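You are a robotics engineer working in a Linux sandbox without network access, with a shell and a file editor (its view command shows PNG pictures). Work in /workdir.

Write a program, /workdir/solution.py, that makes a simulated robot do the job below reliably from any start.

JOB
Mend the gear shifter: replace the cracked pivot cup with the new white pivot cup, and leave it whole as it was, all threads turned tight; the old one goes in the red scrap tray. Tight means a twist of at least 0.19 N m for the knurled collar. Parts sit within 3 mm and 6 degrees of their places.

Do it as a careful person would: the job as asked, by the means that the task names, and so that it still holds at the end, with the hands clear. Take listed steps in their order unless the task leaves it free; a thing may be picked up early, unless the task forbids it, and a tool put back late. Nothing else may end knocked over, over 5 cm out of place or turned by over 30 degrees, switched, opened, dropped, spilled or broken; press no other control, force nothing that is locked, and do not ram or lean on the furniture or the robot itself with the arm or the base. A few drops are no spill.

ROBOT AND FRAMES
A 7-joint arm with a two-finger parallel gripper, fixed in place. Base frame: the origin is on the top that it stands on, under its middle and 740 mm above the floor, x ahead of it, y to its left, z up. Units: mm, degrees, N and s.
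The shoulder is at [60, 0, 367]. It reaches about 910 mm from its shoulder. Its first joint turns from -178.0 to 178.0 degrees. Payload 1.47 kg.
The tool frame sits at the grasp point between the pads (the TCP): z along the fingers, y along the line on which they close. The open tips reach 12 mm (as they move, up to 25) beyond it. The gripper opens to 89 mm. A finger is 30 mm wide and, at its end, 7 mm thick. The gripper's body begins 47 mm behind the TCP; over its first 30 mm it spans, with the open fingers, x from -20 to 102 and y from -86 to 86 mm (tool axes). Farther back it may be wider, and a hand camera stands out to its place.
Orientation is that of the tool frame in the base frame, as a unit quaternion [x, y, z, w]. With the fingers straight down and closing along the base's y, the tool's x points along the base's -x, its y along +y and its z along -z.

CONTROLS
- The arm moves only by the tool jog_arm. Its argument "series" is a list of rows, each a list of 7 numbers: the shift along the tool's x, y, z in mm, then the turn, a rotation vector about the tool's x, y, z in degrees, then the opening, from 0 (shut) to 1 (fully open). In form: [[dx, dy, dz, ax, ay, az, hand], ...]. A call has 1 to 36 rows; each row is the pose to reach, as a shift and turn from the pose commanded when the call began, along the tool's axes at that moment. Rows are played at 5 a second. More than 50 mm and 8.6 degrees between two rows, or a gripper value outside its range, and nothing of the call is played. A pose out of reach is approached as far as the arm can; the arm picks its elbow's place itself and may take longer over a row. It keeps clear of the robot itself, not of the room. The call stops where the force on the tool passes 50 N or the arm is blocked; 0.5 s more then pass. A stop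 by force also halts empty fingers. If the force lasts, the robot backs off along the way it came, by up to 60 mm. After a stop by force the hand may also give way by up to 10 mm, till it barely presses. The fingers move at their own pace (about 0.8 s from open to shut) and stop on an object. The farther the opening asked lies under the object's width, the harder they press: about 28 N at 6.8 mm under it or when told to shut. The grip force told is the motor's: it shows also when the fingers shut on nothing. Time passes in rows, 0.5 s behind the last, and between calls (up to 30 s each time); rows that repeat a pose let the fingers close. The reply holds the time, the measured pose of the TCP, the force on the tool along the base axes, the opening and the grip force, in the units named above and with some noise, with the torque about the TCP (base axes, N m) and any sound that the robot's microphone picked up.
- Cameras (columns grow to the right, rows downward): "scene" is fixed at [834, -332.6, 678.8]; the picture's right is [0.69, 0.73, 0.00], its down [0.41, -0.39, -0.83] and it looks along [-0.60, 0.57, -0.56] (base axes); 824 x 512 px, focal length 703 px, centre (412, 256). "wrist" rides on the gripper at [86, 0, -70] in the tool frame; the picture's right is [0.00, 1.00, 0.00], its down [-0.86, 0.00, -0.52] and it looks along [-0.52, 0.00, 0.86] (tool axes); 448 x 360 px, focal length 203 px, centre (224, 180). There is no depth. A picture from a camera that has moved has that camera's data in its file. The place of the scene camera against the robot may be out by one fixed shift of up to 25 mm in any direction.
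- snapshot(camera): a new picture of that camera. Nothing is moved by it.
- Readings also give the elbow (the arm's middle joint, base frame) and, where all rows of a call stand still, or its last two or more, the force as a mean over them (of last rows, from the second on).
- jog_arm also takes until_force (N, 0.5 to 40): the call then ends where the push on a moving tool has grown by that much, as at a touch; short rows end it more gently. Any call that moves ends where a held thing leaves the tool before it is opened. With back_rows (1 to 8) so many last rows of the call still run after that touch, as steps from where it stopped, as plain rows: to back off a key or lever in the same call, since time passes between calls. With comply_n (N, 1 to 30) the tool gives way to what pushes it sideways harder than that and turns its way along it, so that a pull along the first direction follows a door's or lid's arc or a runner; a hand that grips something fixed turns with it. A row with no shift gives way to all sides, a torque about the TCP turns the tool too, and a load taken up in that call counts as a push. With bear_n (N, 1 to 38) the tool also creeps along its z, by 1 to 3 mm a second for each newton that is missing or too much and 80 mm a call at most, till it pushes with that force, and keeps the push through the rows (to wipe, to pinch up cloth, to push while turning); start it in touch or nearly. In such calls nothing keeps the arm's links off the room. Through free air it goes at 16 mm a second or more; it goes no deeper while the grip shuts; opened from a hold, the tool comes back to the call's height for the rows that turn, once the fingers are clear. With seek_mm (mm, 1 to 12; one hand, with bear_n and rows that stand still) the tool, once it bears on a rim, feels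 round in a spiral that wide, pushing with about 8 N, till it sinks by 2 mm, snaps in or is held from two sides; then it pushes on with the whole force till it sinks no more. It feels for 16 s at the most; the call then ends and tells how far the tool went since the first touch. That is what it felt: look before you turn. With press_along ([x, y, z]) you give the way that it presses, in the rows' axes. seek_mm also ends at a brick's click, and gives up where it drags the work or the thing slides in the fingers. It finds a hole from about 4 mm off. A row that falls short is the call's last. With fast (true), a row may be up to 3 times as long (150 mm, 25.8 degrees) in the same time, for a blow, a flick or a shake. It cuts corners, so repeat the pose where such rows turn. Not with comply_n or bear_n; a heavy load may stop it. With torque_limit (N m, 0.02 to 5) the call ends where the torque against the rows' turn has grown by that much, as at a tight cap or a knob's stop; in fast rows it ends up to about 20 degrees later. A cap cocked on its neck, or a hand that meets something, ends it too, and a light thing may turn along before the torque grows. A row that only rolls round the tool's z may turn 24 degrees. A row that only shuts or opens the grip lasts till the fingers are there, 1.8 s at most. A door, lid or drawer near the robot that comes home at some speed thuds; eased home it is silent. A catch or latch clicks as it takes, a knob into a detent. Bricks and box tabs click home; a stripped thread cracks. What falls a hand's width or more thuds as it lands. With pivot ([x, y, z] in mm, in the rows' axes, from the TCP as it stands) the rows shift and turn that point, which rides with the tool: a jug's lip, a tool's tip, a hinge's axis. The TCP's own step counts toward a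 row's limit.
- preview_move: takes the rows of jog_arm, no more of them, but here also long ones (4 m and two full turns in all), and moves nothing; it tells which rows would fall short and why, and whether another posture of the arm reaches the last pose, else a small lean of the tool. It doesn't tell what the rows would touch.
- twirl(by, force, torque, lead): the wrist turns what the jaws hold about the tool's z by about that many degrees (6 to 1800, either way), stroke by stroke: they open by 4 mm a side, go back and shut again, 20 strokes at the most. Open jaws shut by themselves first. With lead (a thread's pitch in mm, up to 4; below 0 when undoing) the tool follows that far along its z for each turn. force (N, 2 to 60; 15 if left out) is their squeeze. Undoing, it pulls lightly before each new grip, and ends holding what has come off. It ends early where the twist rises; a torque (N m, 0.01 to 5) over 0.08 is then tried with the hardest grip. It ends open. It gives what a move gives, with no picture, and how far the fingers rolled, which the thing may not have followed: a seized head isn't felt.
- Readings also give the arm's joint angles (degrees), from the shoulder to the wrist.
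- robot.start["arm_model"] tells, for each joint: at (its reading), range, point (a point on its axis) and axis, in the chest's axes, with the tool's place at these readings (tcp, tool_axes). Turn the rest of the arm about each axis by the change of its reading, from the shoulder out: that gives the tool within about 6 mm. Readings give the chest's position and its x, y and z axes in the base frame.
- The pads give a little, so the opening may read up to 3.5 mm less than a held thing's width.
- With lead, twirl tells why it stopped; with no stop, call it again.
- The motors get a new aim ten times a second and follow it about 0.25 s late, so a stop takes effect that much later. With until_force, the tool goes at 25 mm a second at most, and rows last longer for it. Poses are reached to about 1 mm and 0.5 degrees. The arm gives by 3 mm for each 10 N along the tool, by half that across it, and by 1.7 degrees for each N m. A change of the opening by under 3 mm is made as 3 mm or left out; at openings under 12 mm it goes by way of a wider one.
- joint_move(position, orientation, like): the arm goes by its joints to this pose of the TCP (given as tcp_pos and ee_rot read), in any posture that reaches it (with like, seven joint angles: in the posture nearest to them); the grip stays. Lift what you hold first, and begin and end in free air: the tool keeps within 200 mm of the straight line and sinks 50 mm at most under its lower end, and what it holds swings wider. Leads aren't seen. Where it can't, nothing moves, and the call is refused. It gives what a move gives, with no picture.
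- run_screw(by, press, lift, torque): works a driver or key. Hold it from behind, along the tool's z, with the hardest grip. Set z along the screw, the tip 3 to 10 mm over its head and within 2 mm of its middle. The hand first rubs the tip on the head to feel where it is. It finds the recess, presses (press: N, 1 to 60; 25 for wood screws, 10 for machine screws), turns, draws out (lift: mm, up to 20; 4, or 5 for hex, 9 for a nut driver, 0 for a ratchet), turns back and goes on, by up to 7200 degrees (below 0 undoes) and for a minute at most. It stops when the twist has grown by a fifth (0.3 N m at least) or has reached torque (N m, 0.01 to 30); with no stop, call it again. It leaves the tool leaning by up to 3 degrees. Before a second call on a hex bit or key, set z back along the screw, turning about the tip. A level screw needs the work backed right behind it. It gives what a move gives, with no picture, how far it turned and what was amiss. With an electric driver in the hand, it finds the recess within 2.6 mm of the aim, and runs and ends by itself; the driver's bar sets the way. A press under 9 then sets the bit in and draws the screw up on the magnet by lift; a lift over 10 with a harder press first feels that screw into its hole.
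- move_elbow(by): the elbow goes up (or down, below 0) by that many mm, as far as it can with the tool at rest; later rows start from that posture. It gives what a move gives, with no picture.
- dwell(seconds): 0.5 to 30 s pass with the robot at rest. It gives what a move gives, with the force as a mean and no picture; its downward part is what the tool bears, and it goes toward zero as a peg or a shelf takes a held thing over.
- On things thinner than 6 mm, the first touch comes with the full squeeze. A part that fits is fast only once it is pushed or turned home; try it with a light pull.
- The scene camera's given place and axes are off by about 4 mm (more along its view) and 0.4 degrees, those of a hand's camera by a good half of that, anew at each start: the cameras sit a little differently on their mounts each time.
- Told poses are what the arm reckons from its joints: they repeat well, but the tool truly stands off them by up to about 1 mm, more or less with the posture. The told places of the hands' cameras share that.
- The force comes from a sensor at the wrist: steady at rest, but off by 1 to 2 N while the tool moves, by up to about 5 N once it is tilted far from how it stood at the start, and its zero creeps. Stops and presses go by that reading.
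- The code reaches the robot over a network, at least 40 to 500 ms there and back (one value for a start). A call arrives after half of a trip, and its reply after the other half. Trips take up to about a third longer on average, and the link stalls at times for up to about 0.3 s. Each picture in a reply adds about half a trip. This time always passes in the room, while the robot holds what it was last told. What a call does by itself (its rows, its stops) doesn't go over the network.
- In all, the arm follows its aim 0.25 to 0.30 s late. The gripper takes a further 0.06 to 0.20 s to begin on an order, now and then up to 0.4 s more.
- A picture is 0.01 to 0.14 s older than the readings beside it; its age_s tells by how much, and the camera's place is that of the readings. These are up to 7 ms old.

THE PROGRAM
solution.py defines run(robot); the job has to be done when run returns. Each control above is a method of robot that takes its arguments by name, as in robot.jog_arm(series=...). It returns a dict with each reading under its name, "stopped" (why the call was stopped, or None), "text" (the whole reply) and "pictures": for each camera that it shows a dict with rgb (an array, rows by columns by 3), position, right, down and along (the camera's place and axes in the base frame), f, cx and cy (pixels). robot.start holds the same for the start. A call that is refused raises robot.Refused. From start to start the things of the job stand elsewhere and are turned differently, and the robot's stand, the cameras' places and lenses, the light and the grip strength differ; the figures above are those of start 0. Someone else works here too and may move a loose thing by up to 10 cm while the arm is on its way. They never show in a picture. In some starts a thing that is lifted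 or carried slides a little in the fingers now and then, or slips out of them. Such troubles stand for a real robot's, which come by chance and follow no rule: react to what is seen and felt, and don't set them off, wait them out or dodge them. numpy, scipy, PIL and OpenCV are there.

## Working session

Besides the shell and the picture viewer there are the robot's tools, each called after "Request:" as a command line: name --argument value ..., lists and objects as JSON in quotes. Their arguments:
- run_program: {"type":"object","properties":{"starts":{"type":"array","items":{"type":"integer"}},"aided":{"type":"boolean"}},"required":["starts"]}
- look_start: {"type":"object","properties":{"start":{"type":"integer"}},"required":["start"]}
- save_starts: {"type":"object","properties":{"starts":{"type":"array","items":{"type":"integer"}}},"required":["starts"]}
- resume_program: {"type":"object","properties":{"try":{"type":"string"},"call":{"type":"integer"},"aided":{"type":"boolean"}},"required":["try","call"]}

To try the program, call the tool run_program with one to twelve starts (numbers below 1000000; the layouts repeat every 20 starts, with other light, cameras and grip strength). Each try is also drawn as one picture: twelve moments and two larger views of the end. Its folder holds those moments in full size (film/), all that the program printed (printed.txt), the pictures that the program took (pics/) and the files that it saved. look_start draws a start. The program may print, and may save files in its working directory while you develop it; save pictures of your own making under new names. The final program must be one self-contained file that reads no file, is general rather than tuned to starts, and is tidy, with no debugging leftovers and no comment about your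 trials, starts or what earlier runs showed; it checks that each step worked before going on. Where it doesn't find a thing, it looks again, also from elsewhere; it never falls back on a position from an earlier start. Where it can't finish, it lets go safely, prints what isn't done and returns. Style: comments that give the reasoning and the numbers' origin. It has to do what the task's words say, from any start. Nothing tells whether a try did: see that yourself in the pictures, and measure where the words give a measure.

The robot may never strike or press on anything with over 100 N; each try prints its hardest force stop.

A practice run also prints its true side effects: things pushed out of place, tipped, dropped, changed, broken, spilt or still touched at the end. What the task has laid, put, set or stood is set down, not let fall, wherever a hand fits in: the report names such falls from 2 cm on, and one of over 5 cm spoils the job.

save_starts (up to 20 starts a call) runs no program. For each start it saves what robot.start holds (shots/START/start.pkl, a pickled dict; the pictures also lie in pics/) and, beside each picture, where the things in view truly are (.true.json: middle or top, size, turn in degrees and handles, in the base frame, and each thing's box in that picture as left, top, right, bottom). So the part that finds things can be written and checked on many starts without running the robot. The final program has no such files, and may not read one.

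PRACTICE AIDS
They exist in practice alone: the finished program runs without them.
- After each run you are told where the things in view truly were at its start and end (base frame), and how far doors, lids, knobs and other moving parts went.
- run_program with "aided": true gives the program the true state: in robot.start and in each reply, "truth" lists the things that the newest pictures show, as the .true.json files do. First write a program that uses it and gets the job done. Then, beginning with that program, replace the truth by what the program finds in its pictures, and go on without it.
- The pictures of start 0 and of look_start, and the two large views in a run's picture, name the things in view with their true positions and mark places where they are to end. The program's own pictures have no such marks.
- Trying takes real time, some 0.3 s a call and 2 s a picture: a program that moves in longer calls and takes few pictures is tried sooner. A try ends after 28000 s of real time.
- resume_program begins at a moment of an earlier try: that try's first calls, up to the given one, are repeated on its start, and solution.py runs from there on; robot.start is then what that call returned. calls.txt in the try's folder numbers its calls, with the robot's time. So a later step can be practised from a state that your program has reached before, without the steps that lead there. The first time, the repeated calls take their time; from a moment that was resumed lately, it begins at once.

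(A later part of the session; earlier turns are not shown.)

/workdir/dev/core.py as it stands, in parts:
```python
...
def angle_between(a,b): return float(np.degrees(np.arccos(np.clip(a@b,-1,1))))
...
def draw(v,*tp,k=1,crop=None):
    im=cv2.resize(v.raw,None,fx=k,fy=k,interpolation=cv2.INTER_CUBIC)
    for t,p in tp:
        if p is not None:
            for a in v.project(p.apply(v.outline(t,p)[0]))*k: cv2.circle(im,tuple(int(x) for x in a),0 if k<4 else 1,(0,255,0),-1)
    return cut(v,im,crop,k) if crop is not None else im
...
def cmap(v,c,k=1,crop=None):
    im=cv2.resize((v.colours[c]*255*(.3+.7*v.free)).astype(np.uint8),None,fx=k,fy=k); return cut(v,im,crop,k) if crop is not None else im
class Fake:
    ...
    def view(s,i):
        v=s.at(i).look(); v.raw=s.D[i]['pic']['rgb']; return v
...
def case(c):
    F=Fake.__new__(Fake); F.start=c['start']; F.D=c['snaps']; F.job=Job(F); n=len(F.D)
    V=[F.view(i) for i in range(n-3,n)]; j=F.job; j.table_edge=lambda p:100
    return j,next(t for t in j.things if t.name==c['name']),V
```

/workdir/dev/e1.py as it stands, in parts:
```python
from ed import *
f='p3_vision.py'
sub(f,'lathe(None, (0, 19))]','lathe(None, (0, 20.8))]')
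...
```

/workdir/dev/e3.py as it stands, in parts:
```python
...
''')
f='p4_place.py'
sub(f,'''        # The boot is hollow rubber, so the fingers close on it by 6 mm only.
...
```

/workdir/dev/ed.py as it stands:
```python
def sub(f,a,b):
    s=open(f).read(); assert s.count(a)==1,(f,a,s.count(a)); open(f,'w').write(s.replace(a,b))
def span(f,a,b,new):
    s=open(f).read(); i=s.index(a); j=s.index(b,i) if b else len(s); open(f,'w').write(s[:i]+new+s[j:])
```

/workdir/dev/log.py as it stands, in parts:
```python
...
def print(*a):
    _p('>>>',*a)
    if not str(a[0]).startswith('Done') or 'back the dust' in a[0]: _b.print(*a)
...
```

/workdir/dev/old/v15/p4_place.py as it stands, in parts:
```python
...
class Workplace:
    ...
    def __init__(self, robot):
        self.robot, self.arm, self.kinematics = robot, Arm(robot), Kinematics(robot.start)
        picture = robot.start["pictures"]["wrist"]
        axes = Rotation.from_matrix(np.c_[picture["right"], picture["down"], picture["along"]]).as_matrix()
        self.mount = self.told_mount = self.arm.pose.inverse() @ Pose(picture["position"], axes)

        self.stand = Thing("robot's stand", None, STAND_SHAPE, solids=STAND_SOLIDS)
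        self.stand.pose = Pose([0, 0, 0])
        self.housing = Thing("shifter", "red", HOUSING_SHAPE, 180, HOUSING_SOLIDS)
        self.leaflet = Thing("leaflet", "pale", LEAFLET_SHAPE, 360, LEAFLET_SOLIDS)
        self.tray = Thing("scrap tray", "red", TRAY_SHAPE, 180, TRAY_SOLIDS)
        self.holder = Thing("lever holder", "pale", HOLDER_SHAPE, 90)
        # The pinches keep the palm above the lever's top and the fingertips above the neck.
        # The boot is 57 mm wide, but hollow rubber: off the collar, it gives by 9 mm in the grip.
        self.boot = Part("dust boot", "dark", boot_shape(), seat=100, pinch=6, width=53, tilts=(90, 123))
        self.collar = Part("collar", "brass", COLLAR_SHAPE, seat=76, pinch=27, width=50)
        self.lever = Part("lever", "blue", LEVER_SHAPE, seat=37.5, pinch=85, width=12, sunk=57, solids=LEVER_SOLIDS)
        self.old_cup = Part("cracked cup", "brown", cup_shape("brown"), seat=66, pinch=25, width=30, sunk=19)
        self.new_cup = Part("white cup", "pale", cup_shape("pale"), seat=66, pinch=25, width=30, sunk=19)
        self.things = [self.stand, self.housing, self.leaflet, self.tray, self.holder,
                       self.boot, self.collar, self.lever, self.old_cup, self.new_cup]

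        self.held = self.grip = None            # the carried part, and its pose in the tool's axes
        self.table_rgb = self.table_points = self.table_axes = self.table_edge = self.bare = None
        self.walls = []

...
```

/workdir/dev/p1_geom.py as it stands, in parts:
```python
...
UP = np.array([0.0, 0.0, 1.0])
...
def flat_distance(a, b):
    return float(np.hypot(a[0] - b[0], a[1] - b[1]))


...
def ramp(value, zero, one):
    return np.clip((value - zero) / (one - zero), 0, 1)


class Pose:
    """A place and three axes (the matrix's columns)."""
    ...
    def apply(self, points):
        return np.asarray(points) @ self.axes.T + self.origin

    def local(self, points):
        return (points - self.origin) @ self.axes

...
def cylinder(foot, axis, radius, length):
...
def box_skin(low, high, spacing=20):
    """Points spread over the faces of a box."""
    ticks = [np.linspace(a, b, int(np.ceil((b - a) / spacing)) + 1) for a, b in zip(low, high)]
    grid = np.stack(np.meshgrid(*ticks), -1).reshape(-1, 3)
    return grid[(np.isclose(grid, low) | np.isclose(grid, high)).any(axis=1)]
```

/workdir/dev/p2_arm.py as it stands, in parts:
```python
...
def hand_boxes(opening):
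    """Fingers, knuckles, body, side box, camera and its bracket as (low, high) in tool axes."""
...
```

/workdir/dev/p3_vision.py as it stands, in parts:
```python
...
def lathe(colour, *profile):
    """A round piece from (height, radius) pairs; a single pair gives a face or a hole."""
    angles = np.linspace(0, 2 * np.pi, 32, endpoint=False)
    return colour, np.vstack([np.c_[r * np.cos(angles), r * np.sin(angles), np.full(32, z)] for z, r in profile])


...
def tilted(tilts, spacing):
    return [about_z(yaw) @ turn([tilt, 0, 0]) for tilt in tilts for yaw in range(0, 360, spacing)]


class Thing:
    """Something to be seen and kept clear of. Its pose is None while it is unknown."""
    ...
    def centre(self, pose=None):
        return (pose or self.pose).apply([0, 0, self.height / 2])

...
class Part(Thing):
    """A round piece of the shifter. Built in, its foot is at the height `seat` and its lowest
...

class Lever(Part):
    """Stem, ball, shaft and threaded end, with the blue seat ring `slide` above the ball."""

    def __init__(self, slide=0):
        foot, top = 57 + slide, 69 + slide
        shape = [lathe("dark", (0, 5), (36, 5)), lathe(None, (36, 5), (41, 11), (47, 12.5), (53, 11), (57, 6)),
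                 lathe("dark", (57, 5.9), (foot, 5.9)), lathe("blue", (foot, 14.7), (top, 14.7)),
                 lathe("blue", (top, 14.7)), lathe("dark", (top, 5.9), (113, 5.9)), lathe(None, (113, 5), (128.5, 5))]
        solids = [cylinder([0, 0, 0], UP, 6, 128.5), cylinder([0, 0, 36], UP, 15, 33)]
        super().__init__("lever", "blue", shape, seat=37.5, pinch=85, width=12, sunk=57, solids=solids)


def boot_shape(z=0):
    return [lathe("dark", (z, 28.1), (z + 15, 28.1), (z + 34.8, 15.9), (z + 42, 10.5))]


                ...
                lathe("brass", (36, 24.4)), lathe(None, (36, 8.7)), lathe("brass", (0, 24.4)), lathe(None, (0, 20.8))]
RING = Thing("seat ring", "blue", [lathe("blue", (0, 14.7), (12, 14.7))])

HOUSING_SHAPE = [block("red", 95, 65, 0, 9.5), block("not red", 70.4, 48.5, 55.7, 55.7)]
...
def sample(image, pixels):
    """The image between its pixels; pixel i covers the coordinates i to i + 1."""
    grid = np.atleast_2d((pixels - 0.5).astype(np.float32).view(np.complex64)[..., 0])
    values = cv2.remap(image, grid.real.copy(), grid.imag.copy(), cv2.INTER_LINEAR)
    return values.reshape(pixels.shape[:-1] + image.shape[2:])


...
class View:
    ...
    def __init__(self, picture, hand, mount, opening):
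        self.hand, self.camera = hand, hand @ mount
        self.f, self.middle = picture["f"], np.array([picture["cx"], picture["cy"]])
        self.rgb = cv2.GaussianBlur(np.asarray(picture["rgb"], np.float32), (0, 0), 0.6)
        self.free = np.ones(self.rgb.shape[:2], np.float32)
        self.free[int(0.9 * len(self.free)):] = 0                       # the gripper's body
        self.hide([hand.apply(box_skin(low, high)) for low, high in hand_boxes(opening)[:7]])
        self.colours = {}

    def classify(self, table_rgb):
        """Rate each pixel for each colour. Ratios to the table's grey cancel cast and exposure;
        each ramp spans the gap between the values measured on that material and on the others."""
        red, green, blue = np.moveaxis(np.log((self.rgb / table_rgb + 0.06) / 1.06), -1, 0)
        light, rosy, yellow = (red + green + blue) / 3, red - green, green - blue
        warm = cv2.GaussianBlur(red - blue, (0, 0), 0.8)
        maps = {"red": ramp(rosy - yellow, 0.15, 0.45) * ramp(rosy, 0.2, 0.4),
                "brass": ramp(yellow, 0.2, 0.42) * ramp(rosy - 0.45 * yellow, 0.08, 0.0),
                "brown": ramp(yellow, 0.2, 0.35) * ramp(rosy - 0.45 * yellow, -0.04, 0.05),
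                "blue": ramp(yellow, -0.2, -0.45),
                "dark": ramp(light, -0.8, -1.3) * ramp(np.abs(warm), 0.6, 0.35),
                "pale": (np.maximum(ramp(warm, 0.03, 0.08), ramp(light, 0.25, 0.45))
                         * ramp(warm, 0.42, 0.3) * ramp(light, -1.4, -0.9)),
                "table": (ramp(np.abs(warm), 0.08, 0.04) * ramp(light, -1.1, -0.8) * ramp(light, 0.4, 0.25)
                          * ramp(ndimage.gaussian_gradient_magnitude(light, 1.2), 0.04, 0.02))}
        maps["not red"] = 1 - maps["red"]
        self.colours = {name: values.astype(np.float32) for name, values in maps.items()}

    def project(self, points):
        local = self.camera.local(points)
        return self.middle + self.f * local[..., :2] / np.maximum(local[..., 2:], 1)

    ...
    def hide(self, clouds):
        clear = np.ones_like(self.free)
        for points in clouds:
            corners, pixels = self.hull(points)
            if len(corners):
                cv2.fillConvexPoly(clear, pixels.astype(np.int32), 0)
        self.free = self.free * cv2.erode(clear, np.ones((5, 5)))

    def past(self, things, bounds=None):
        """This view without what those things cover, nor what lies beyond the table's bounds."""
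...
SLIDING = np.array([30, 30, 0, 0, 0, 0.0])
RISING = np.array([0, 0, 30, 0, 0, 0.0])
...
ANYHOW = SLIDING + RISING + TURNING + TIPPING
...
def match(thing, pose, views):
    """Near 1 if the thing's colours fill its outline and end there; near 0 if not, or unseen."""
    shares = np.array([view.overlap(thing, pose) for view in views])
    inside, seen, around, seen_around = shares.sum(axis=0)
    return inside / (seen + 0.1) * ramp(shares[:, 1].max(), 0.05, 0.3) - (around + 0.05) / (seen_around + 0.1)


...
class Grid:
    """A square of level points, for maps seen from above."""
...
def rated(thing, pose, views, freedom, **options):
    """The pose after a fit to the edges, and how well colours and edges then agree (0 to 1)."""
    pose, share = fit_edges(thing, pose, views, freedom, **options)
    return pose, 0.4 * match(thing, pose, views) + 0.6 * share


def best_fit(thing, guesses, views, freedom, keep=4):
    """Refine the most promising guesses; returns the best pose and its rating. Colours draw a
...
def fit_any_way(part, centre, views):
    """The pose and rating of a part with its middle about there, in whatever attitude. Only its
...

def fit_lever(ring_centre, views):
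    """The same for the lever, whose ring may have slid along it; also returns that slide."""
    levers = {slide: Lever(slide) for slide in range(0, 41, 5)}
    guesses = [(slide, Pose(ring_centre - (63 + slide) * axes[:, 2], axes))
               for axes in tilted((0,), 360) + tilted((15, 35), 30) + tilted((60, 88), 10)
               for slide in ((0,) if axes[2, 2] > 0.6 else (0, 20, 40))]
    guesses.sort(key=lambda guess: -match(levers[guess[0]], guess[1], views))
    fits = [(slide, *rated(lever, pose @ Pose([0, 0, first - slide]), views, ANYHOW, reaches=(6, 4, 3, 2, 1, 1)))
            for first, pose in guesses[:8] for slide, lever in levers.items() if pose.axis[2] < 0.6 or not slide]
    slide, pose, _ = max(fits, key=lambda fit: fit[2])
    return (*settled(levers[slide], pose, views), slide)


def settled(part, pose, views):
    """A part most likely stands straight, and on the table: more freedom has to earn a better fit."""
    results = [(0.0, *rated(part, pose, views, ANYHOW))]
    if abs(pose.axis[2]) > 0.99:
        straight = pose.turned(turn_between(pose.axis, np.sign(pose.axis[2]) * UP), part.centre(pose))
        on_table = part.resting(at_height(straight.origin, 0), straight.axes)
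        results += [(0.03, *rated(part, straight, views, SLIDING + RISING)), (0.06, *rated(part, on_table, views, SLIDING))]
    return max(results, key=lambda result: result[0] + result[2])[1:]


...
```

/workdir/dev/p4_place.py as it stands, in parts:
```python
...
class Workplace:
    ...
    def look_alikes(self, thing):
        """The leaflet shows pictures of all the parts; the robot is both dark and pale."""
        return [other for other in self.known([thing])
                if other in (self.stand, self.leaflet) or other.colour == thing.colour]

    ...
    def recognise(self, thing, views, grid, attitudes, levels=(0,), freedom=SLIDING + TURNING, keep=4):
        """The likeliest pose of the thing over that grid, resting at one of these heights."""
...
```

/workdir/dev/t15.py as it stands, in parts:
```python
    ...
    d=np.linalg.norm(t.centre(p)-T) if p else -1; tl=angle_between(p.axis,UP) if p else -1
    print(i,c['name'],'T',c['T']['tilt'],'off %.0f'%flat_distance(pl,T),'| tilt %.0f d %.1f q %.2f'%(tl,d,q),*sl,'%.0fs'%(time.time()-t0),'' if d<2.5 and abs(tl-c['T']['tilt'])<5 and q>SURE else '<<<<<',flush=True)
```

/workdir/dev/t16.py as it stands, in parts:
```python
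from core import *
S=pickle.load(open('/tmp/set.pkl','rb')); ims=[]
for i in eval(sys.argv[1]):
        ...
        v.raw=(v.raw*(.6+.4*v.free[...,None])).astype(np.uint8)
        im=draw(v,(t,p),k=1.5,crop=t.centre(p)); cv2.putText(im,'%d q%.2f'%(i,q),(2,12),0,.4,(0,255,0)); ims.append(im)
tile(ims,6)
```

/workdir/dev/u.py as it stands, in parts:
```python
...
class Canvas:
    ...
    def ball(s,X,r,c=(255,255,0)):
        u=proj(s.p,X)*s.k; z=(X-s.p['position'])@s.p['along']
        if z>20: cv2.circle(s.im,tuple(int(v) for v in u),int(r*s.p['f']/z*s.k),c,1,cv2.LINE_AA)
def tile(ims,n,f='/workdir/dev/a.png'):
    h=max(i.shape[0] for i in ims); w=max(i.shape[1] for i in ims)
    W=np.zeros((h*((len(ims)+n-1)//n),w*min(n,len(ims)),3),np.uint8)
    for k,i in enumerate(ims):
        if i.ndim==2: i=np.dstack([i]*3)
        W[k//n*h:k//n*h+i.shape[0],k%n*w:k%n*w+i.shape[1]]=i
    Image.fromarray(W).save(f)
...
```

View /workdir/dev/a.png

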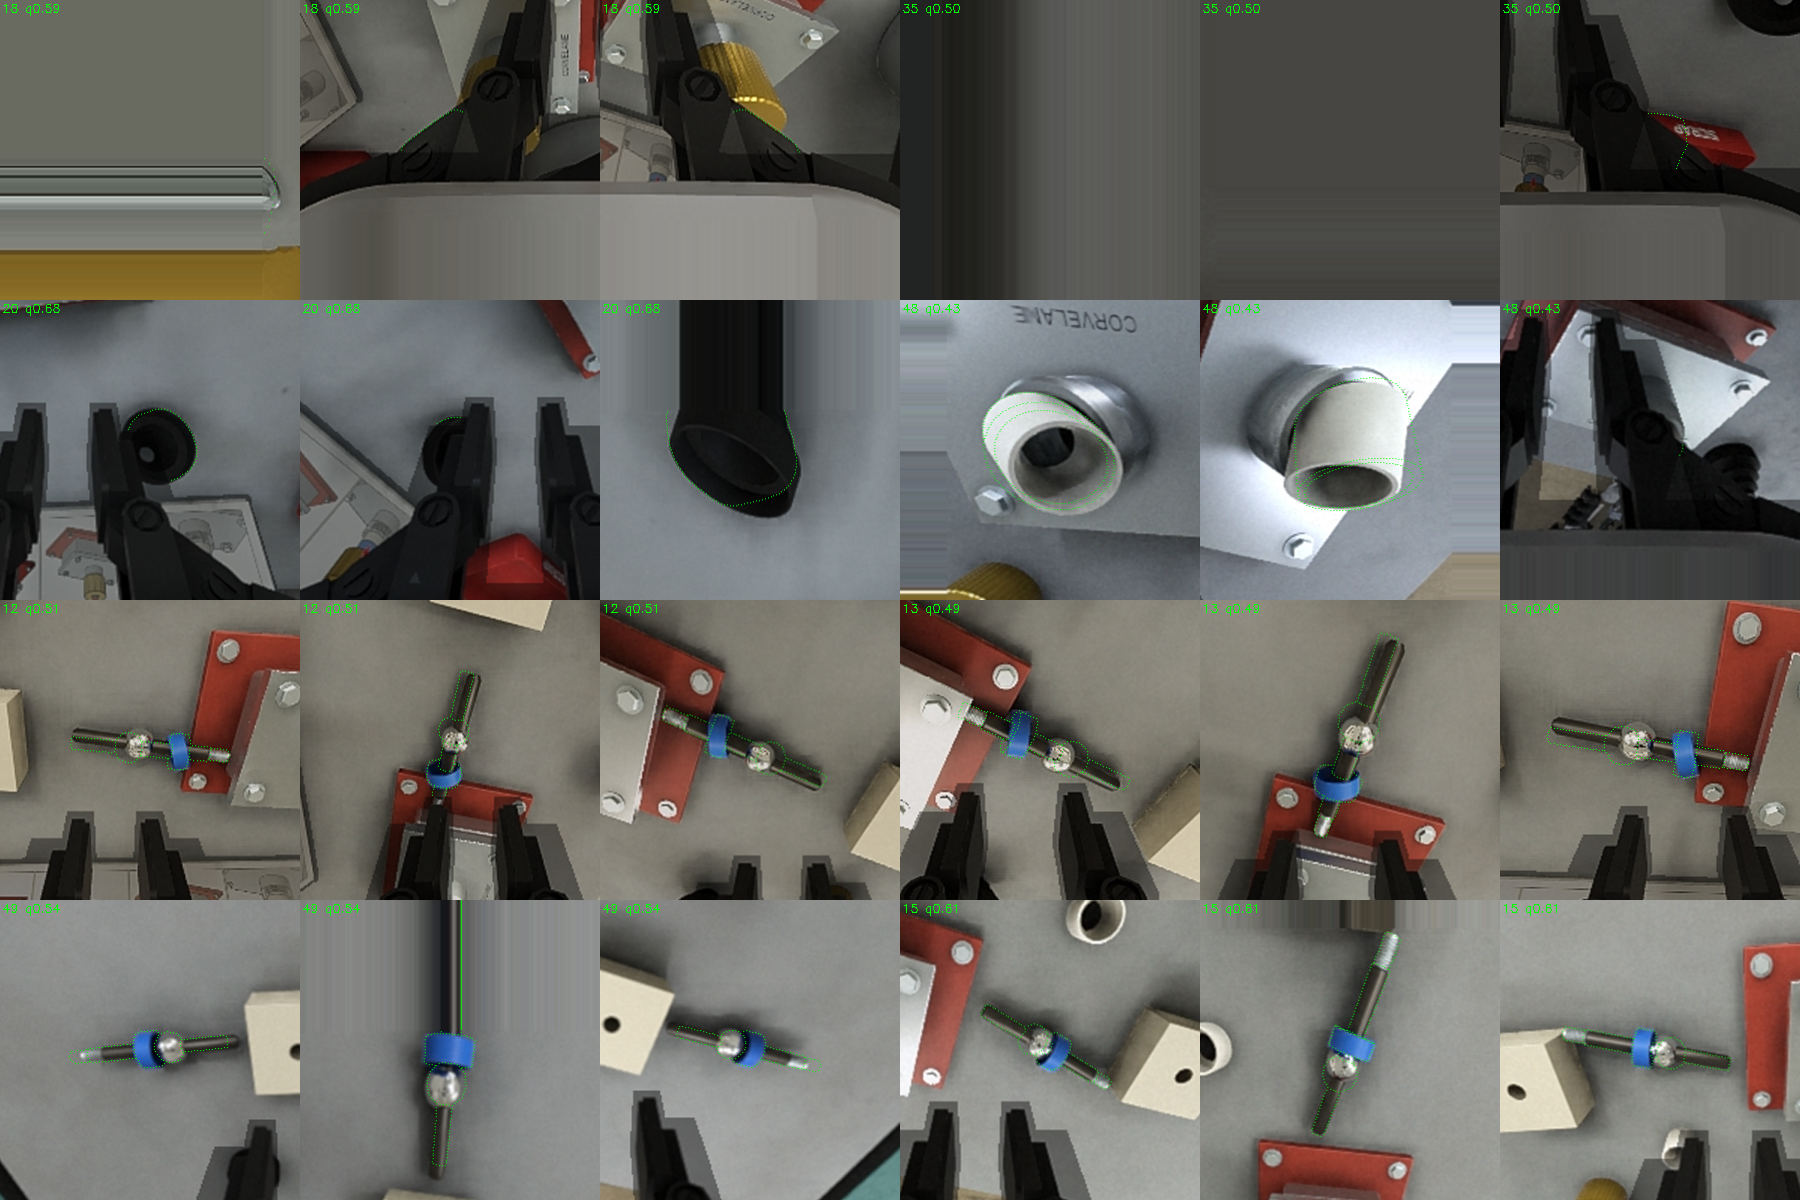

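```bash
cd /workdir/dev; python3 - <<'E'
from ed import *
sub('p3_vision.py','''        self.hide([hand.apply(box_skin(low, high)) for low, high in hand_boxes(opening)[:7]])
''','''        boxes = [box_skin(low, high) for low, high in hand_boxes(opening)[:7]]
        links = [np.vstack([boxes[i + 1], boxes[i][boxes[i][:, 2] < -15] * [1, 1.1, 1]]) for i in (1, 4)]
        self.hide([hand.apply(points) for points in boxes + links])
''')
span('p3_vision.py','class Lever(Part)','def boot_shape(','')
sub('p3_vision.py','''RING = Thing("seat ring", "blue", [lathe("blue", (0, 14.7), (12, 14.7))])
''','''
# The lever is a stem, a ball, a shaft and a threaded end; the blue seat ring rides loose on the ball.
ROD_SHAPE = [lathe("dark", (0, 5), (36, 5)), lathe("dark", (58, 5.9), (113, 5.9)), lathe(None, (113, 5), (128.5, 5))]
RING_SHAPE = [lathe("blue", (0, 14.7), (12, 14.7))]
LEVER_SHAPE = [lathe(None, (0, 5), (36, 5)), lathe(None, (36, 5), (41, 11), (47, 12.5), (53, 11), (57, 6)),
               lathe("blue", (57, 14.7), (69, 14.7)), lathe("blue", (69, 14.7)),
               lathe("dark", (69, 5.9), (113, 5.9)), ROD_SHAPE[2]]
LEVER_SOLIDS = [cylinder([0, 0, 0], UP, 6, 128.5), cylinder([0, 0, 36], UP, 15, 33)]
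''')
sub('p4_place.py','Lever()','''Part("lever", "blue", LEVER_SHAPE, seat=37.5, pinch=85, width=12, sunk=57, solids=LEVER_SOLIDS)''')
span('p3_vision.py','def fit_lever(','def settled(','''def fit_rod(rod, ring, views):
    """The same for the lever, without the ring: that may have slid along it and hang askew."""
    views = [view.past([ring]) for view in views]
    guesses = [Pose(ring.centre() - along * axes[:, 2], axes)
               for axes in tilted((0,), 360) + tilted((15, 35), 30) + tilted((60, 88), 10)
               for along in ((63,) if axes[2, 2] > 0.6 else range(63, 110, 12))]
    guesses.sort(key=lambda pose: -match(rod, pose, views))
    fits = [rated(rod, guess, views, ANYHOW, reaches=(6, 4, 3, 2, 1, 1)) for guess in guesses[:12]]
    return max(fits, key=lambda fit: fit[1])


''')
E
diff <(grep -A3 "^LEVER_SHAPE" old/v15/p3_vision.py) <(grep -A3 "^LEVER_SHAPE" p3_vision.py)
cat > t17.py <<'E'
from core import *
S=pickle.load(open('/tmp/set.pkl','rb')); ims=[]
ring=Thing('ring','blue',RING_SHAPE); rod=Thing('rod','dark',ROD_SHAPE)
for i in eval(sys.argv[1]):
    c=S[i]; j,t,V=case(c); V=[v.past(j.look_alikes(t)) for v in V]; T=np.array(c['T']['centre']); t0=time.time()
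    pl=np.mean([v.hand.origin for v in V],0); pl=t.centre() if flat_distance(t.centre(),pl)<130 else pl
    ring.pose=None; ring.pose,q0=j.recognise(ring,V,Grid(pl,140,4),tilted((0,), 360) + tilted((90,), 120), (0, 35, 70, 100), SLIDING + RISING)
    ring.pose,q1=fit_any_way(ring,ring.centre(),V)
    p,q=fit_rod(rod,ring,V)
    print(i,'T',c['T']['tilt'],'ring %.2f %.2f'%(q0,q1),'| tilt %.0f d %.1f q %.2f'%(angle_between(p.axis,UP),np.linalg.norm(t.centre(p)-T),q),p.local(ring.centre()).round(1),'single',[round(best_fit(rod,[p],[v],SLIDING)[1],2) for v in V],'full %.2f'%settled(t,p,V)[1],'%.0fs'%(time.time()-t0))
    for v in V:
        v.raw=(v.raw*(.6+.4*v.free[...,None])).astype(np.uint8)
        im=draw(v,(rod,p),(ring,ring.pose),k=1.5,crop=t.centre(p)); cv2.putText(im,'%d q%.2f'%(i,q),(2,12),0,.4,(0,255,0)); ims.append(im)
for i in (18,35,5):
    j,t,V=case(S[i]); v=V[1]; ims.append((v.raw*(.6+.4*v.free[...,None])+60*(1-v.free[...,None])).astype(np.uint8)[60:,74:374])
tile(ims,6)
E
python3 t17.py 12,13,49,15,33,0,3
```

```text
3c3
<                lathe("dark", (69, 5.9), (113, 5.9)), lathe(None, (113, 5), (128.5, 5))]
---
>                lathe("dark", (69, 5.9), (113, 5.9)), ROD_SHAPE[2]]
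12 T 86 ring 0.63 0.76 | tilt 89 d 5.8 q 0.41 [-0.9 -1.9 85.6] single [np.float32(0.31), np.float32(0.43), np.float32(0.38)] full 0.30 2s
13 T 86 ring 0.60 0.81 | tilt 88 d 4.3 q 0.40 [-0.9 -0.5 88.2] single [np.float32(0.37), np.float32(0.4), np.float32(0.29)] full 0.30 2s
49 T 88 ring 0.60 0.74 | tilt 79 d 7.0 q 0.38 [-0.3  6.6 76.9] single [np.float32(0.29), np.float32(0.31), np.float32(0.42)] full 0.27 2s
15 T 88 ring 0.55 0.80 | tilt 88 d 3.9 q 0.47 [-0.6  1.2 64.5] single [np.float32(0.39), np.float32(0.38), np.float32(0.43)] full 0.60 2s
33 T 58 ring 0.56 0.80 | tilt 57 d 0.4 q 0.59 [-0.4 -0.1 62.8] single [np.float32(0.54), np.float32(0.48), np.float32(0.5)] full 0.61 3s
0 T 0 ring 0.71 0.69 | tilt 4 d 3.2 q 0.44 [ 3.3 -0.7 63.3] single [np.float32(0.51), np.float32(0.28), np.float32(0.36)] full 0.62 3s
3 T 0 ring 0.76 0.75 | tilt 1 d 0.9 q 0.43 [ 0.9 -0.  63.3] single [np.float32(0.37), np.float32(0.4), np.float32(0.44)] full 0.67 3s
```

View /workdir/dev/a.png

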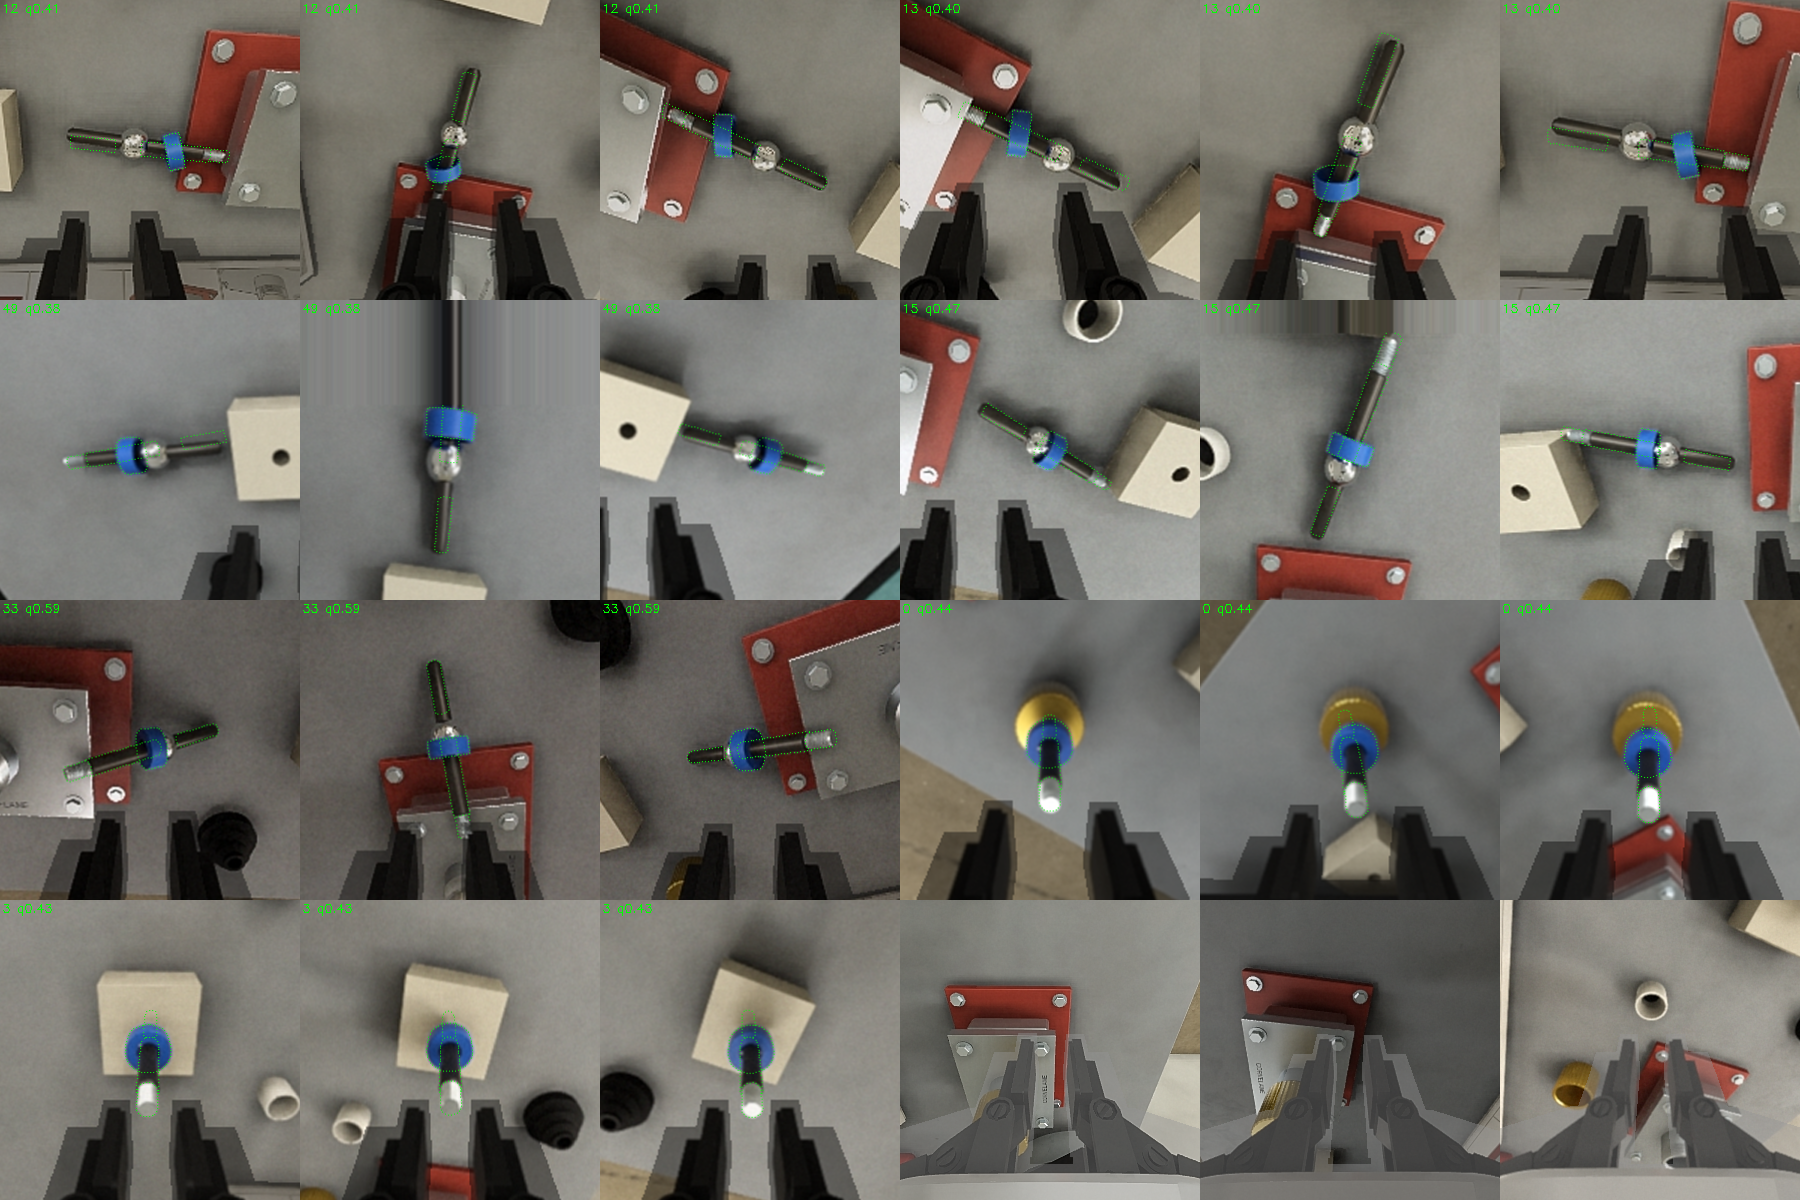

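```bash
cd /workdir/dev; python3 - <<'E'
from ed import *
span('p3_vision.py','    guesses.sort(key=lambda pose: -match(rod','def settled(','''    return best_fit(rod, guesses, views, ANYHOW, keep=10)


''')
E
python3 t17.py 12,13,49,15,33,34; sed -i 's/^    for v in V:$/    for v in V[:1]:\n        ims.append(cmap(v.past([ring]),"dark",1.5,t.centre(p)))/' t17.py; python3 t17.py 12,13,49,15,33,34 >/dev/null
```

```text
12 T 86 ring 0.63 0.76 | tilt 87 d 10.7 q 0.45 [-0.9  9.4 81.5] single [np.float32(0.4), np.float32(0.39), np.float32(0.38)] full 0.27 4s
13 T 86 ring 0.60 0.81 | tilt 88 d 3.9 q 0.42 [-0.7 -0.1 87.9] single [np.float32(0.38), np.float32(0.4), np.float32(0.3)] full 0.29 5s
49 T 88 ring 0.60 0.74 | tilt 93 d 5.0 q 0.37 [-1.6  1.2 71.6] single [np.float32(0.26), np.float32(0.29), np.float32(0.38)] full 0.36 4s
15 T 88 ring 0.55 0.80 | tilt 93 d 6.4 q 0.48 [-7.   3.8 67. ] single [np.float32(0.43), np.float32(0.42), np.float32(0.42)] full 0.45 4s
33 T 58 ring 0.56 0.80 | tilt 57 d 0.5 q 0.60 [-0.4 -0.2 62.9] single [np.float32(0.54), np.float32(0.48), np.float32(0.5)] full 0.60 4s
34 T 58 ring 0.58 0.77 | tilt 57 d 0.4 q 0.56 [-0.2 -0.1 63.1] single [np.float32(0.51), np.float32(0.45), np.float32(0.44)] full 0.58 4s
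```

View /workdir/dev/a.png

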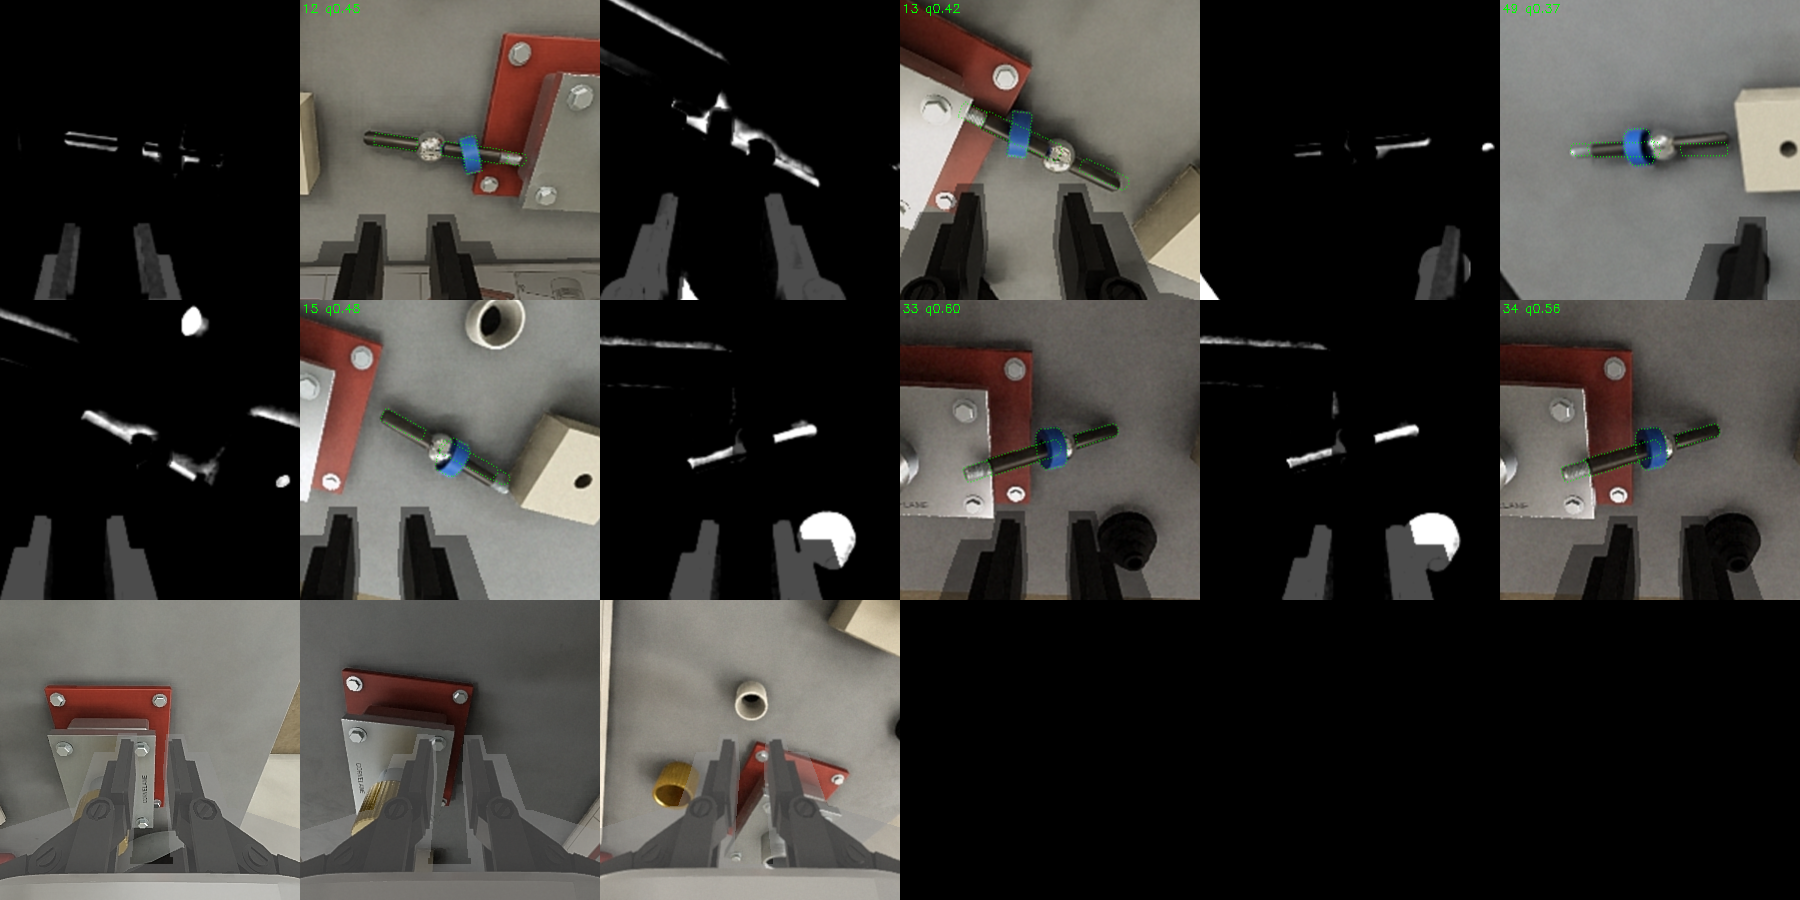

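```bash
cd /workdir/dev; python3 - <<'E'
from ed import *
span('p3_vision.py','def fit_rod(','def settled(','''def lever_through(ring, views):
    """The pose of the lever that runs through this point, the middle of its ring. The ring may
    have slid along it; stem and shaft show dark, all else along that line is brighter."""
    attitudes = tilted(range(0, 100, 2), 2)
    line = np.arange(-120, 70, 2)
    points = ring + line[:, None] * np.array(attitudes)[:, None, :, 2]
    dark = 0
    for view in views:
        pixels = view.project(points)
        dark = dark + sample(view.free, pixels) * (sample(view.colours["dim"], pixels) - 0.4)
    heights = np.arange(63, 112, 2)                     # of the ring above the lever's foot
    along = line + heights[:, None]
    pattern = np.select([np.abs(line) < 8, along < -8, along < 0, along < 36, along < 58, along < 113, along < 128],
                        [0, 0, -1, 1, -1, 1, -1])
    best = np.unravel_index(np.argmax(dark @ pattern.T), (len(attitudes), len(heights)))
    axes, height = attitudes[best[0]], heights[best[1]]
    return Pose(ring - height * axes[:, 2], axes)


''')
sub('p3_vision.py','''                "pale": (''','''                "dim": ramp(light, -0.1, -1.1),
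                "pale": (''')
sub('t17.py',"p,q=fit_rod(rod,ring,V)","p=lever_through(ring.centre(),V); print('   raw tilt %.0f d %.1f'%(angle_between(p.axis,UP),np.linalg.norm(t.centre(p)-T))); p,q=rated(rod,p,[v.past([ring]) for v in V],ANYHOW,reaches=(1.5,1,1))")
sub('t17.py','''V[:1]:\n        ims.append(cmap(v.past([ring]),"dark",1.5,t.centre(p)))''','V:')
E
python3 t17.py 12,13,49,15,33,34,0,3,57,60
```

```text
   raw tilt 88 d 4.9
12 T 86 ring 0.63 0.76 | tilt 90 d 6.7 q 0.43 [ 0.7 -2.1 84.9] single [np.float32(0.37), np.float32(0.37), np.float32(0.38)] full 0.30 2s
   raw tilt 86 d 3.9
13 T 86 ring 0.60 0.81 | tilt 84 d 3.4 q 0.39 [ 0.  -0.1 85.4] single [np.float32(0.38), np.float32(0.36), np.float32(0.36)] full 0.27 2s
   raw tilt 94 d 8.1
49 T 88 ring 0.60 0.74 | tilt 95 d 8.0 q 0.36 [-1.3 -0.5 67.7] single [np.float32(0.29), np.float32(0.3), np.float32(0.41)] full 0.49 2s
   raw tilt 82 d 1.8
15 T 88 ring 0.55 0.80 | tilt 80 d 1.4 q 0.36 [ 0.7  1.3 68.1] single [np.float32(0.37), np.float32(0.41), np.float32(0.31)] full 0.39 2s
   raw tilt 52 d 0.6
33 T 58 ring 0.56 0.80 | tilt 52 d 1.4 q 0.38 [ 0.2 -1.3 62.7] single [np.float32(0.52), np.float32(0.34), np.float32(0.28)] full 0.48 2s
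   raw tilt 52 d 0.4
34 T 58 ring 0.58 0.77 | tilt 52 d 0.8 q 0.29 [-0.5 -1.  62.6] single [np.float32(0.44), np.float32(0.28), np.float32(0.24)] full 0.44 2s
   raw tilt 2 d 6.7
0 T 0 ring 0.71 0.69 | tilt 2 d 10.6 q 0.24 [-1.3 -0.9 72.9] single [np.float32(0.44), np.float32(0.33), np.float32(0.34)] full 0.66 2s
   raw tilt 46 d 21.0
3 T 0 ring 0.76 0.75 | tilt 44 d 23.4 q 0.11 [ 0.6 -0.1 87.4] single [np.float32(0.32), np.float32(0.15), np.float32(0.21)] full 0.19 2s
   raw tilt 2 d 5.9
57 T 0 ring 0.75 0.75 | tilt 3 d 8.8 q 0.27 [ 0.1 -0.7 71.8] single [np.float32(0.41), np.float32(0.46), np.float32(0.49)] full 0.71 2s
   raw tilt 48 d 27.2
60 T 0 ring 0.75 0.75 | tilt 48 d 27.7 q 0.13 [ 0.  -1.1 91.5] single [np.float32(0.21), np.float32(0.17), np.float32(0.21)] full 0.18 2s
```

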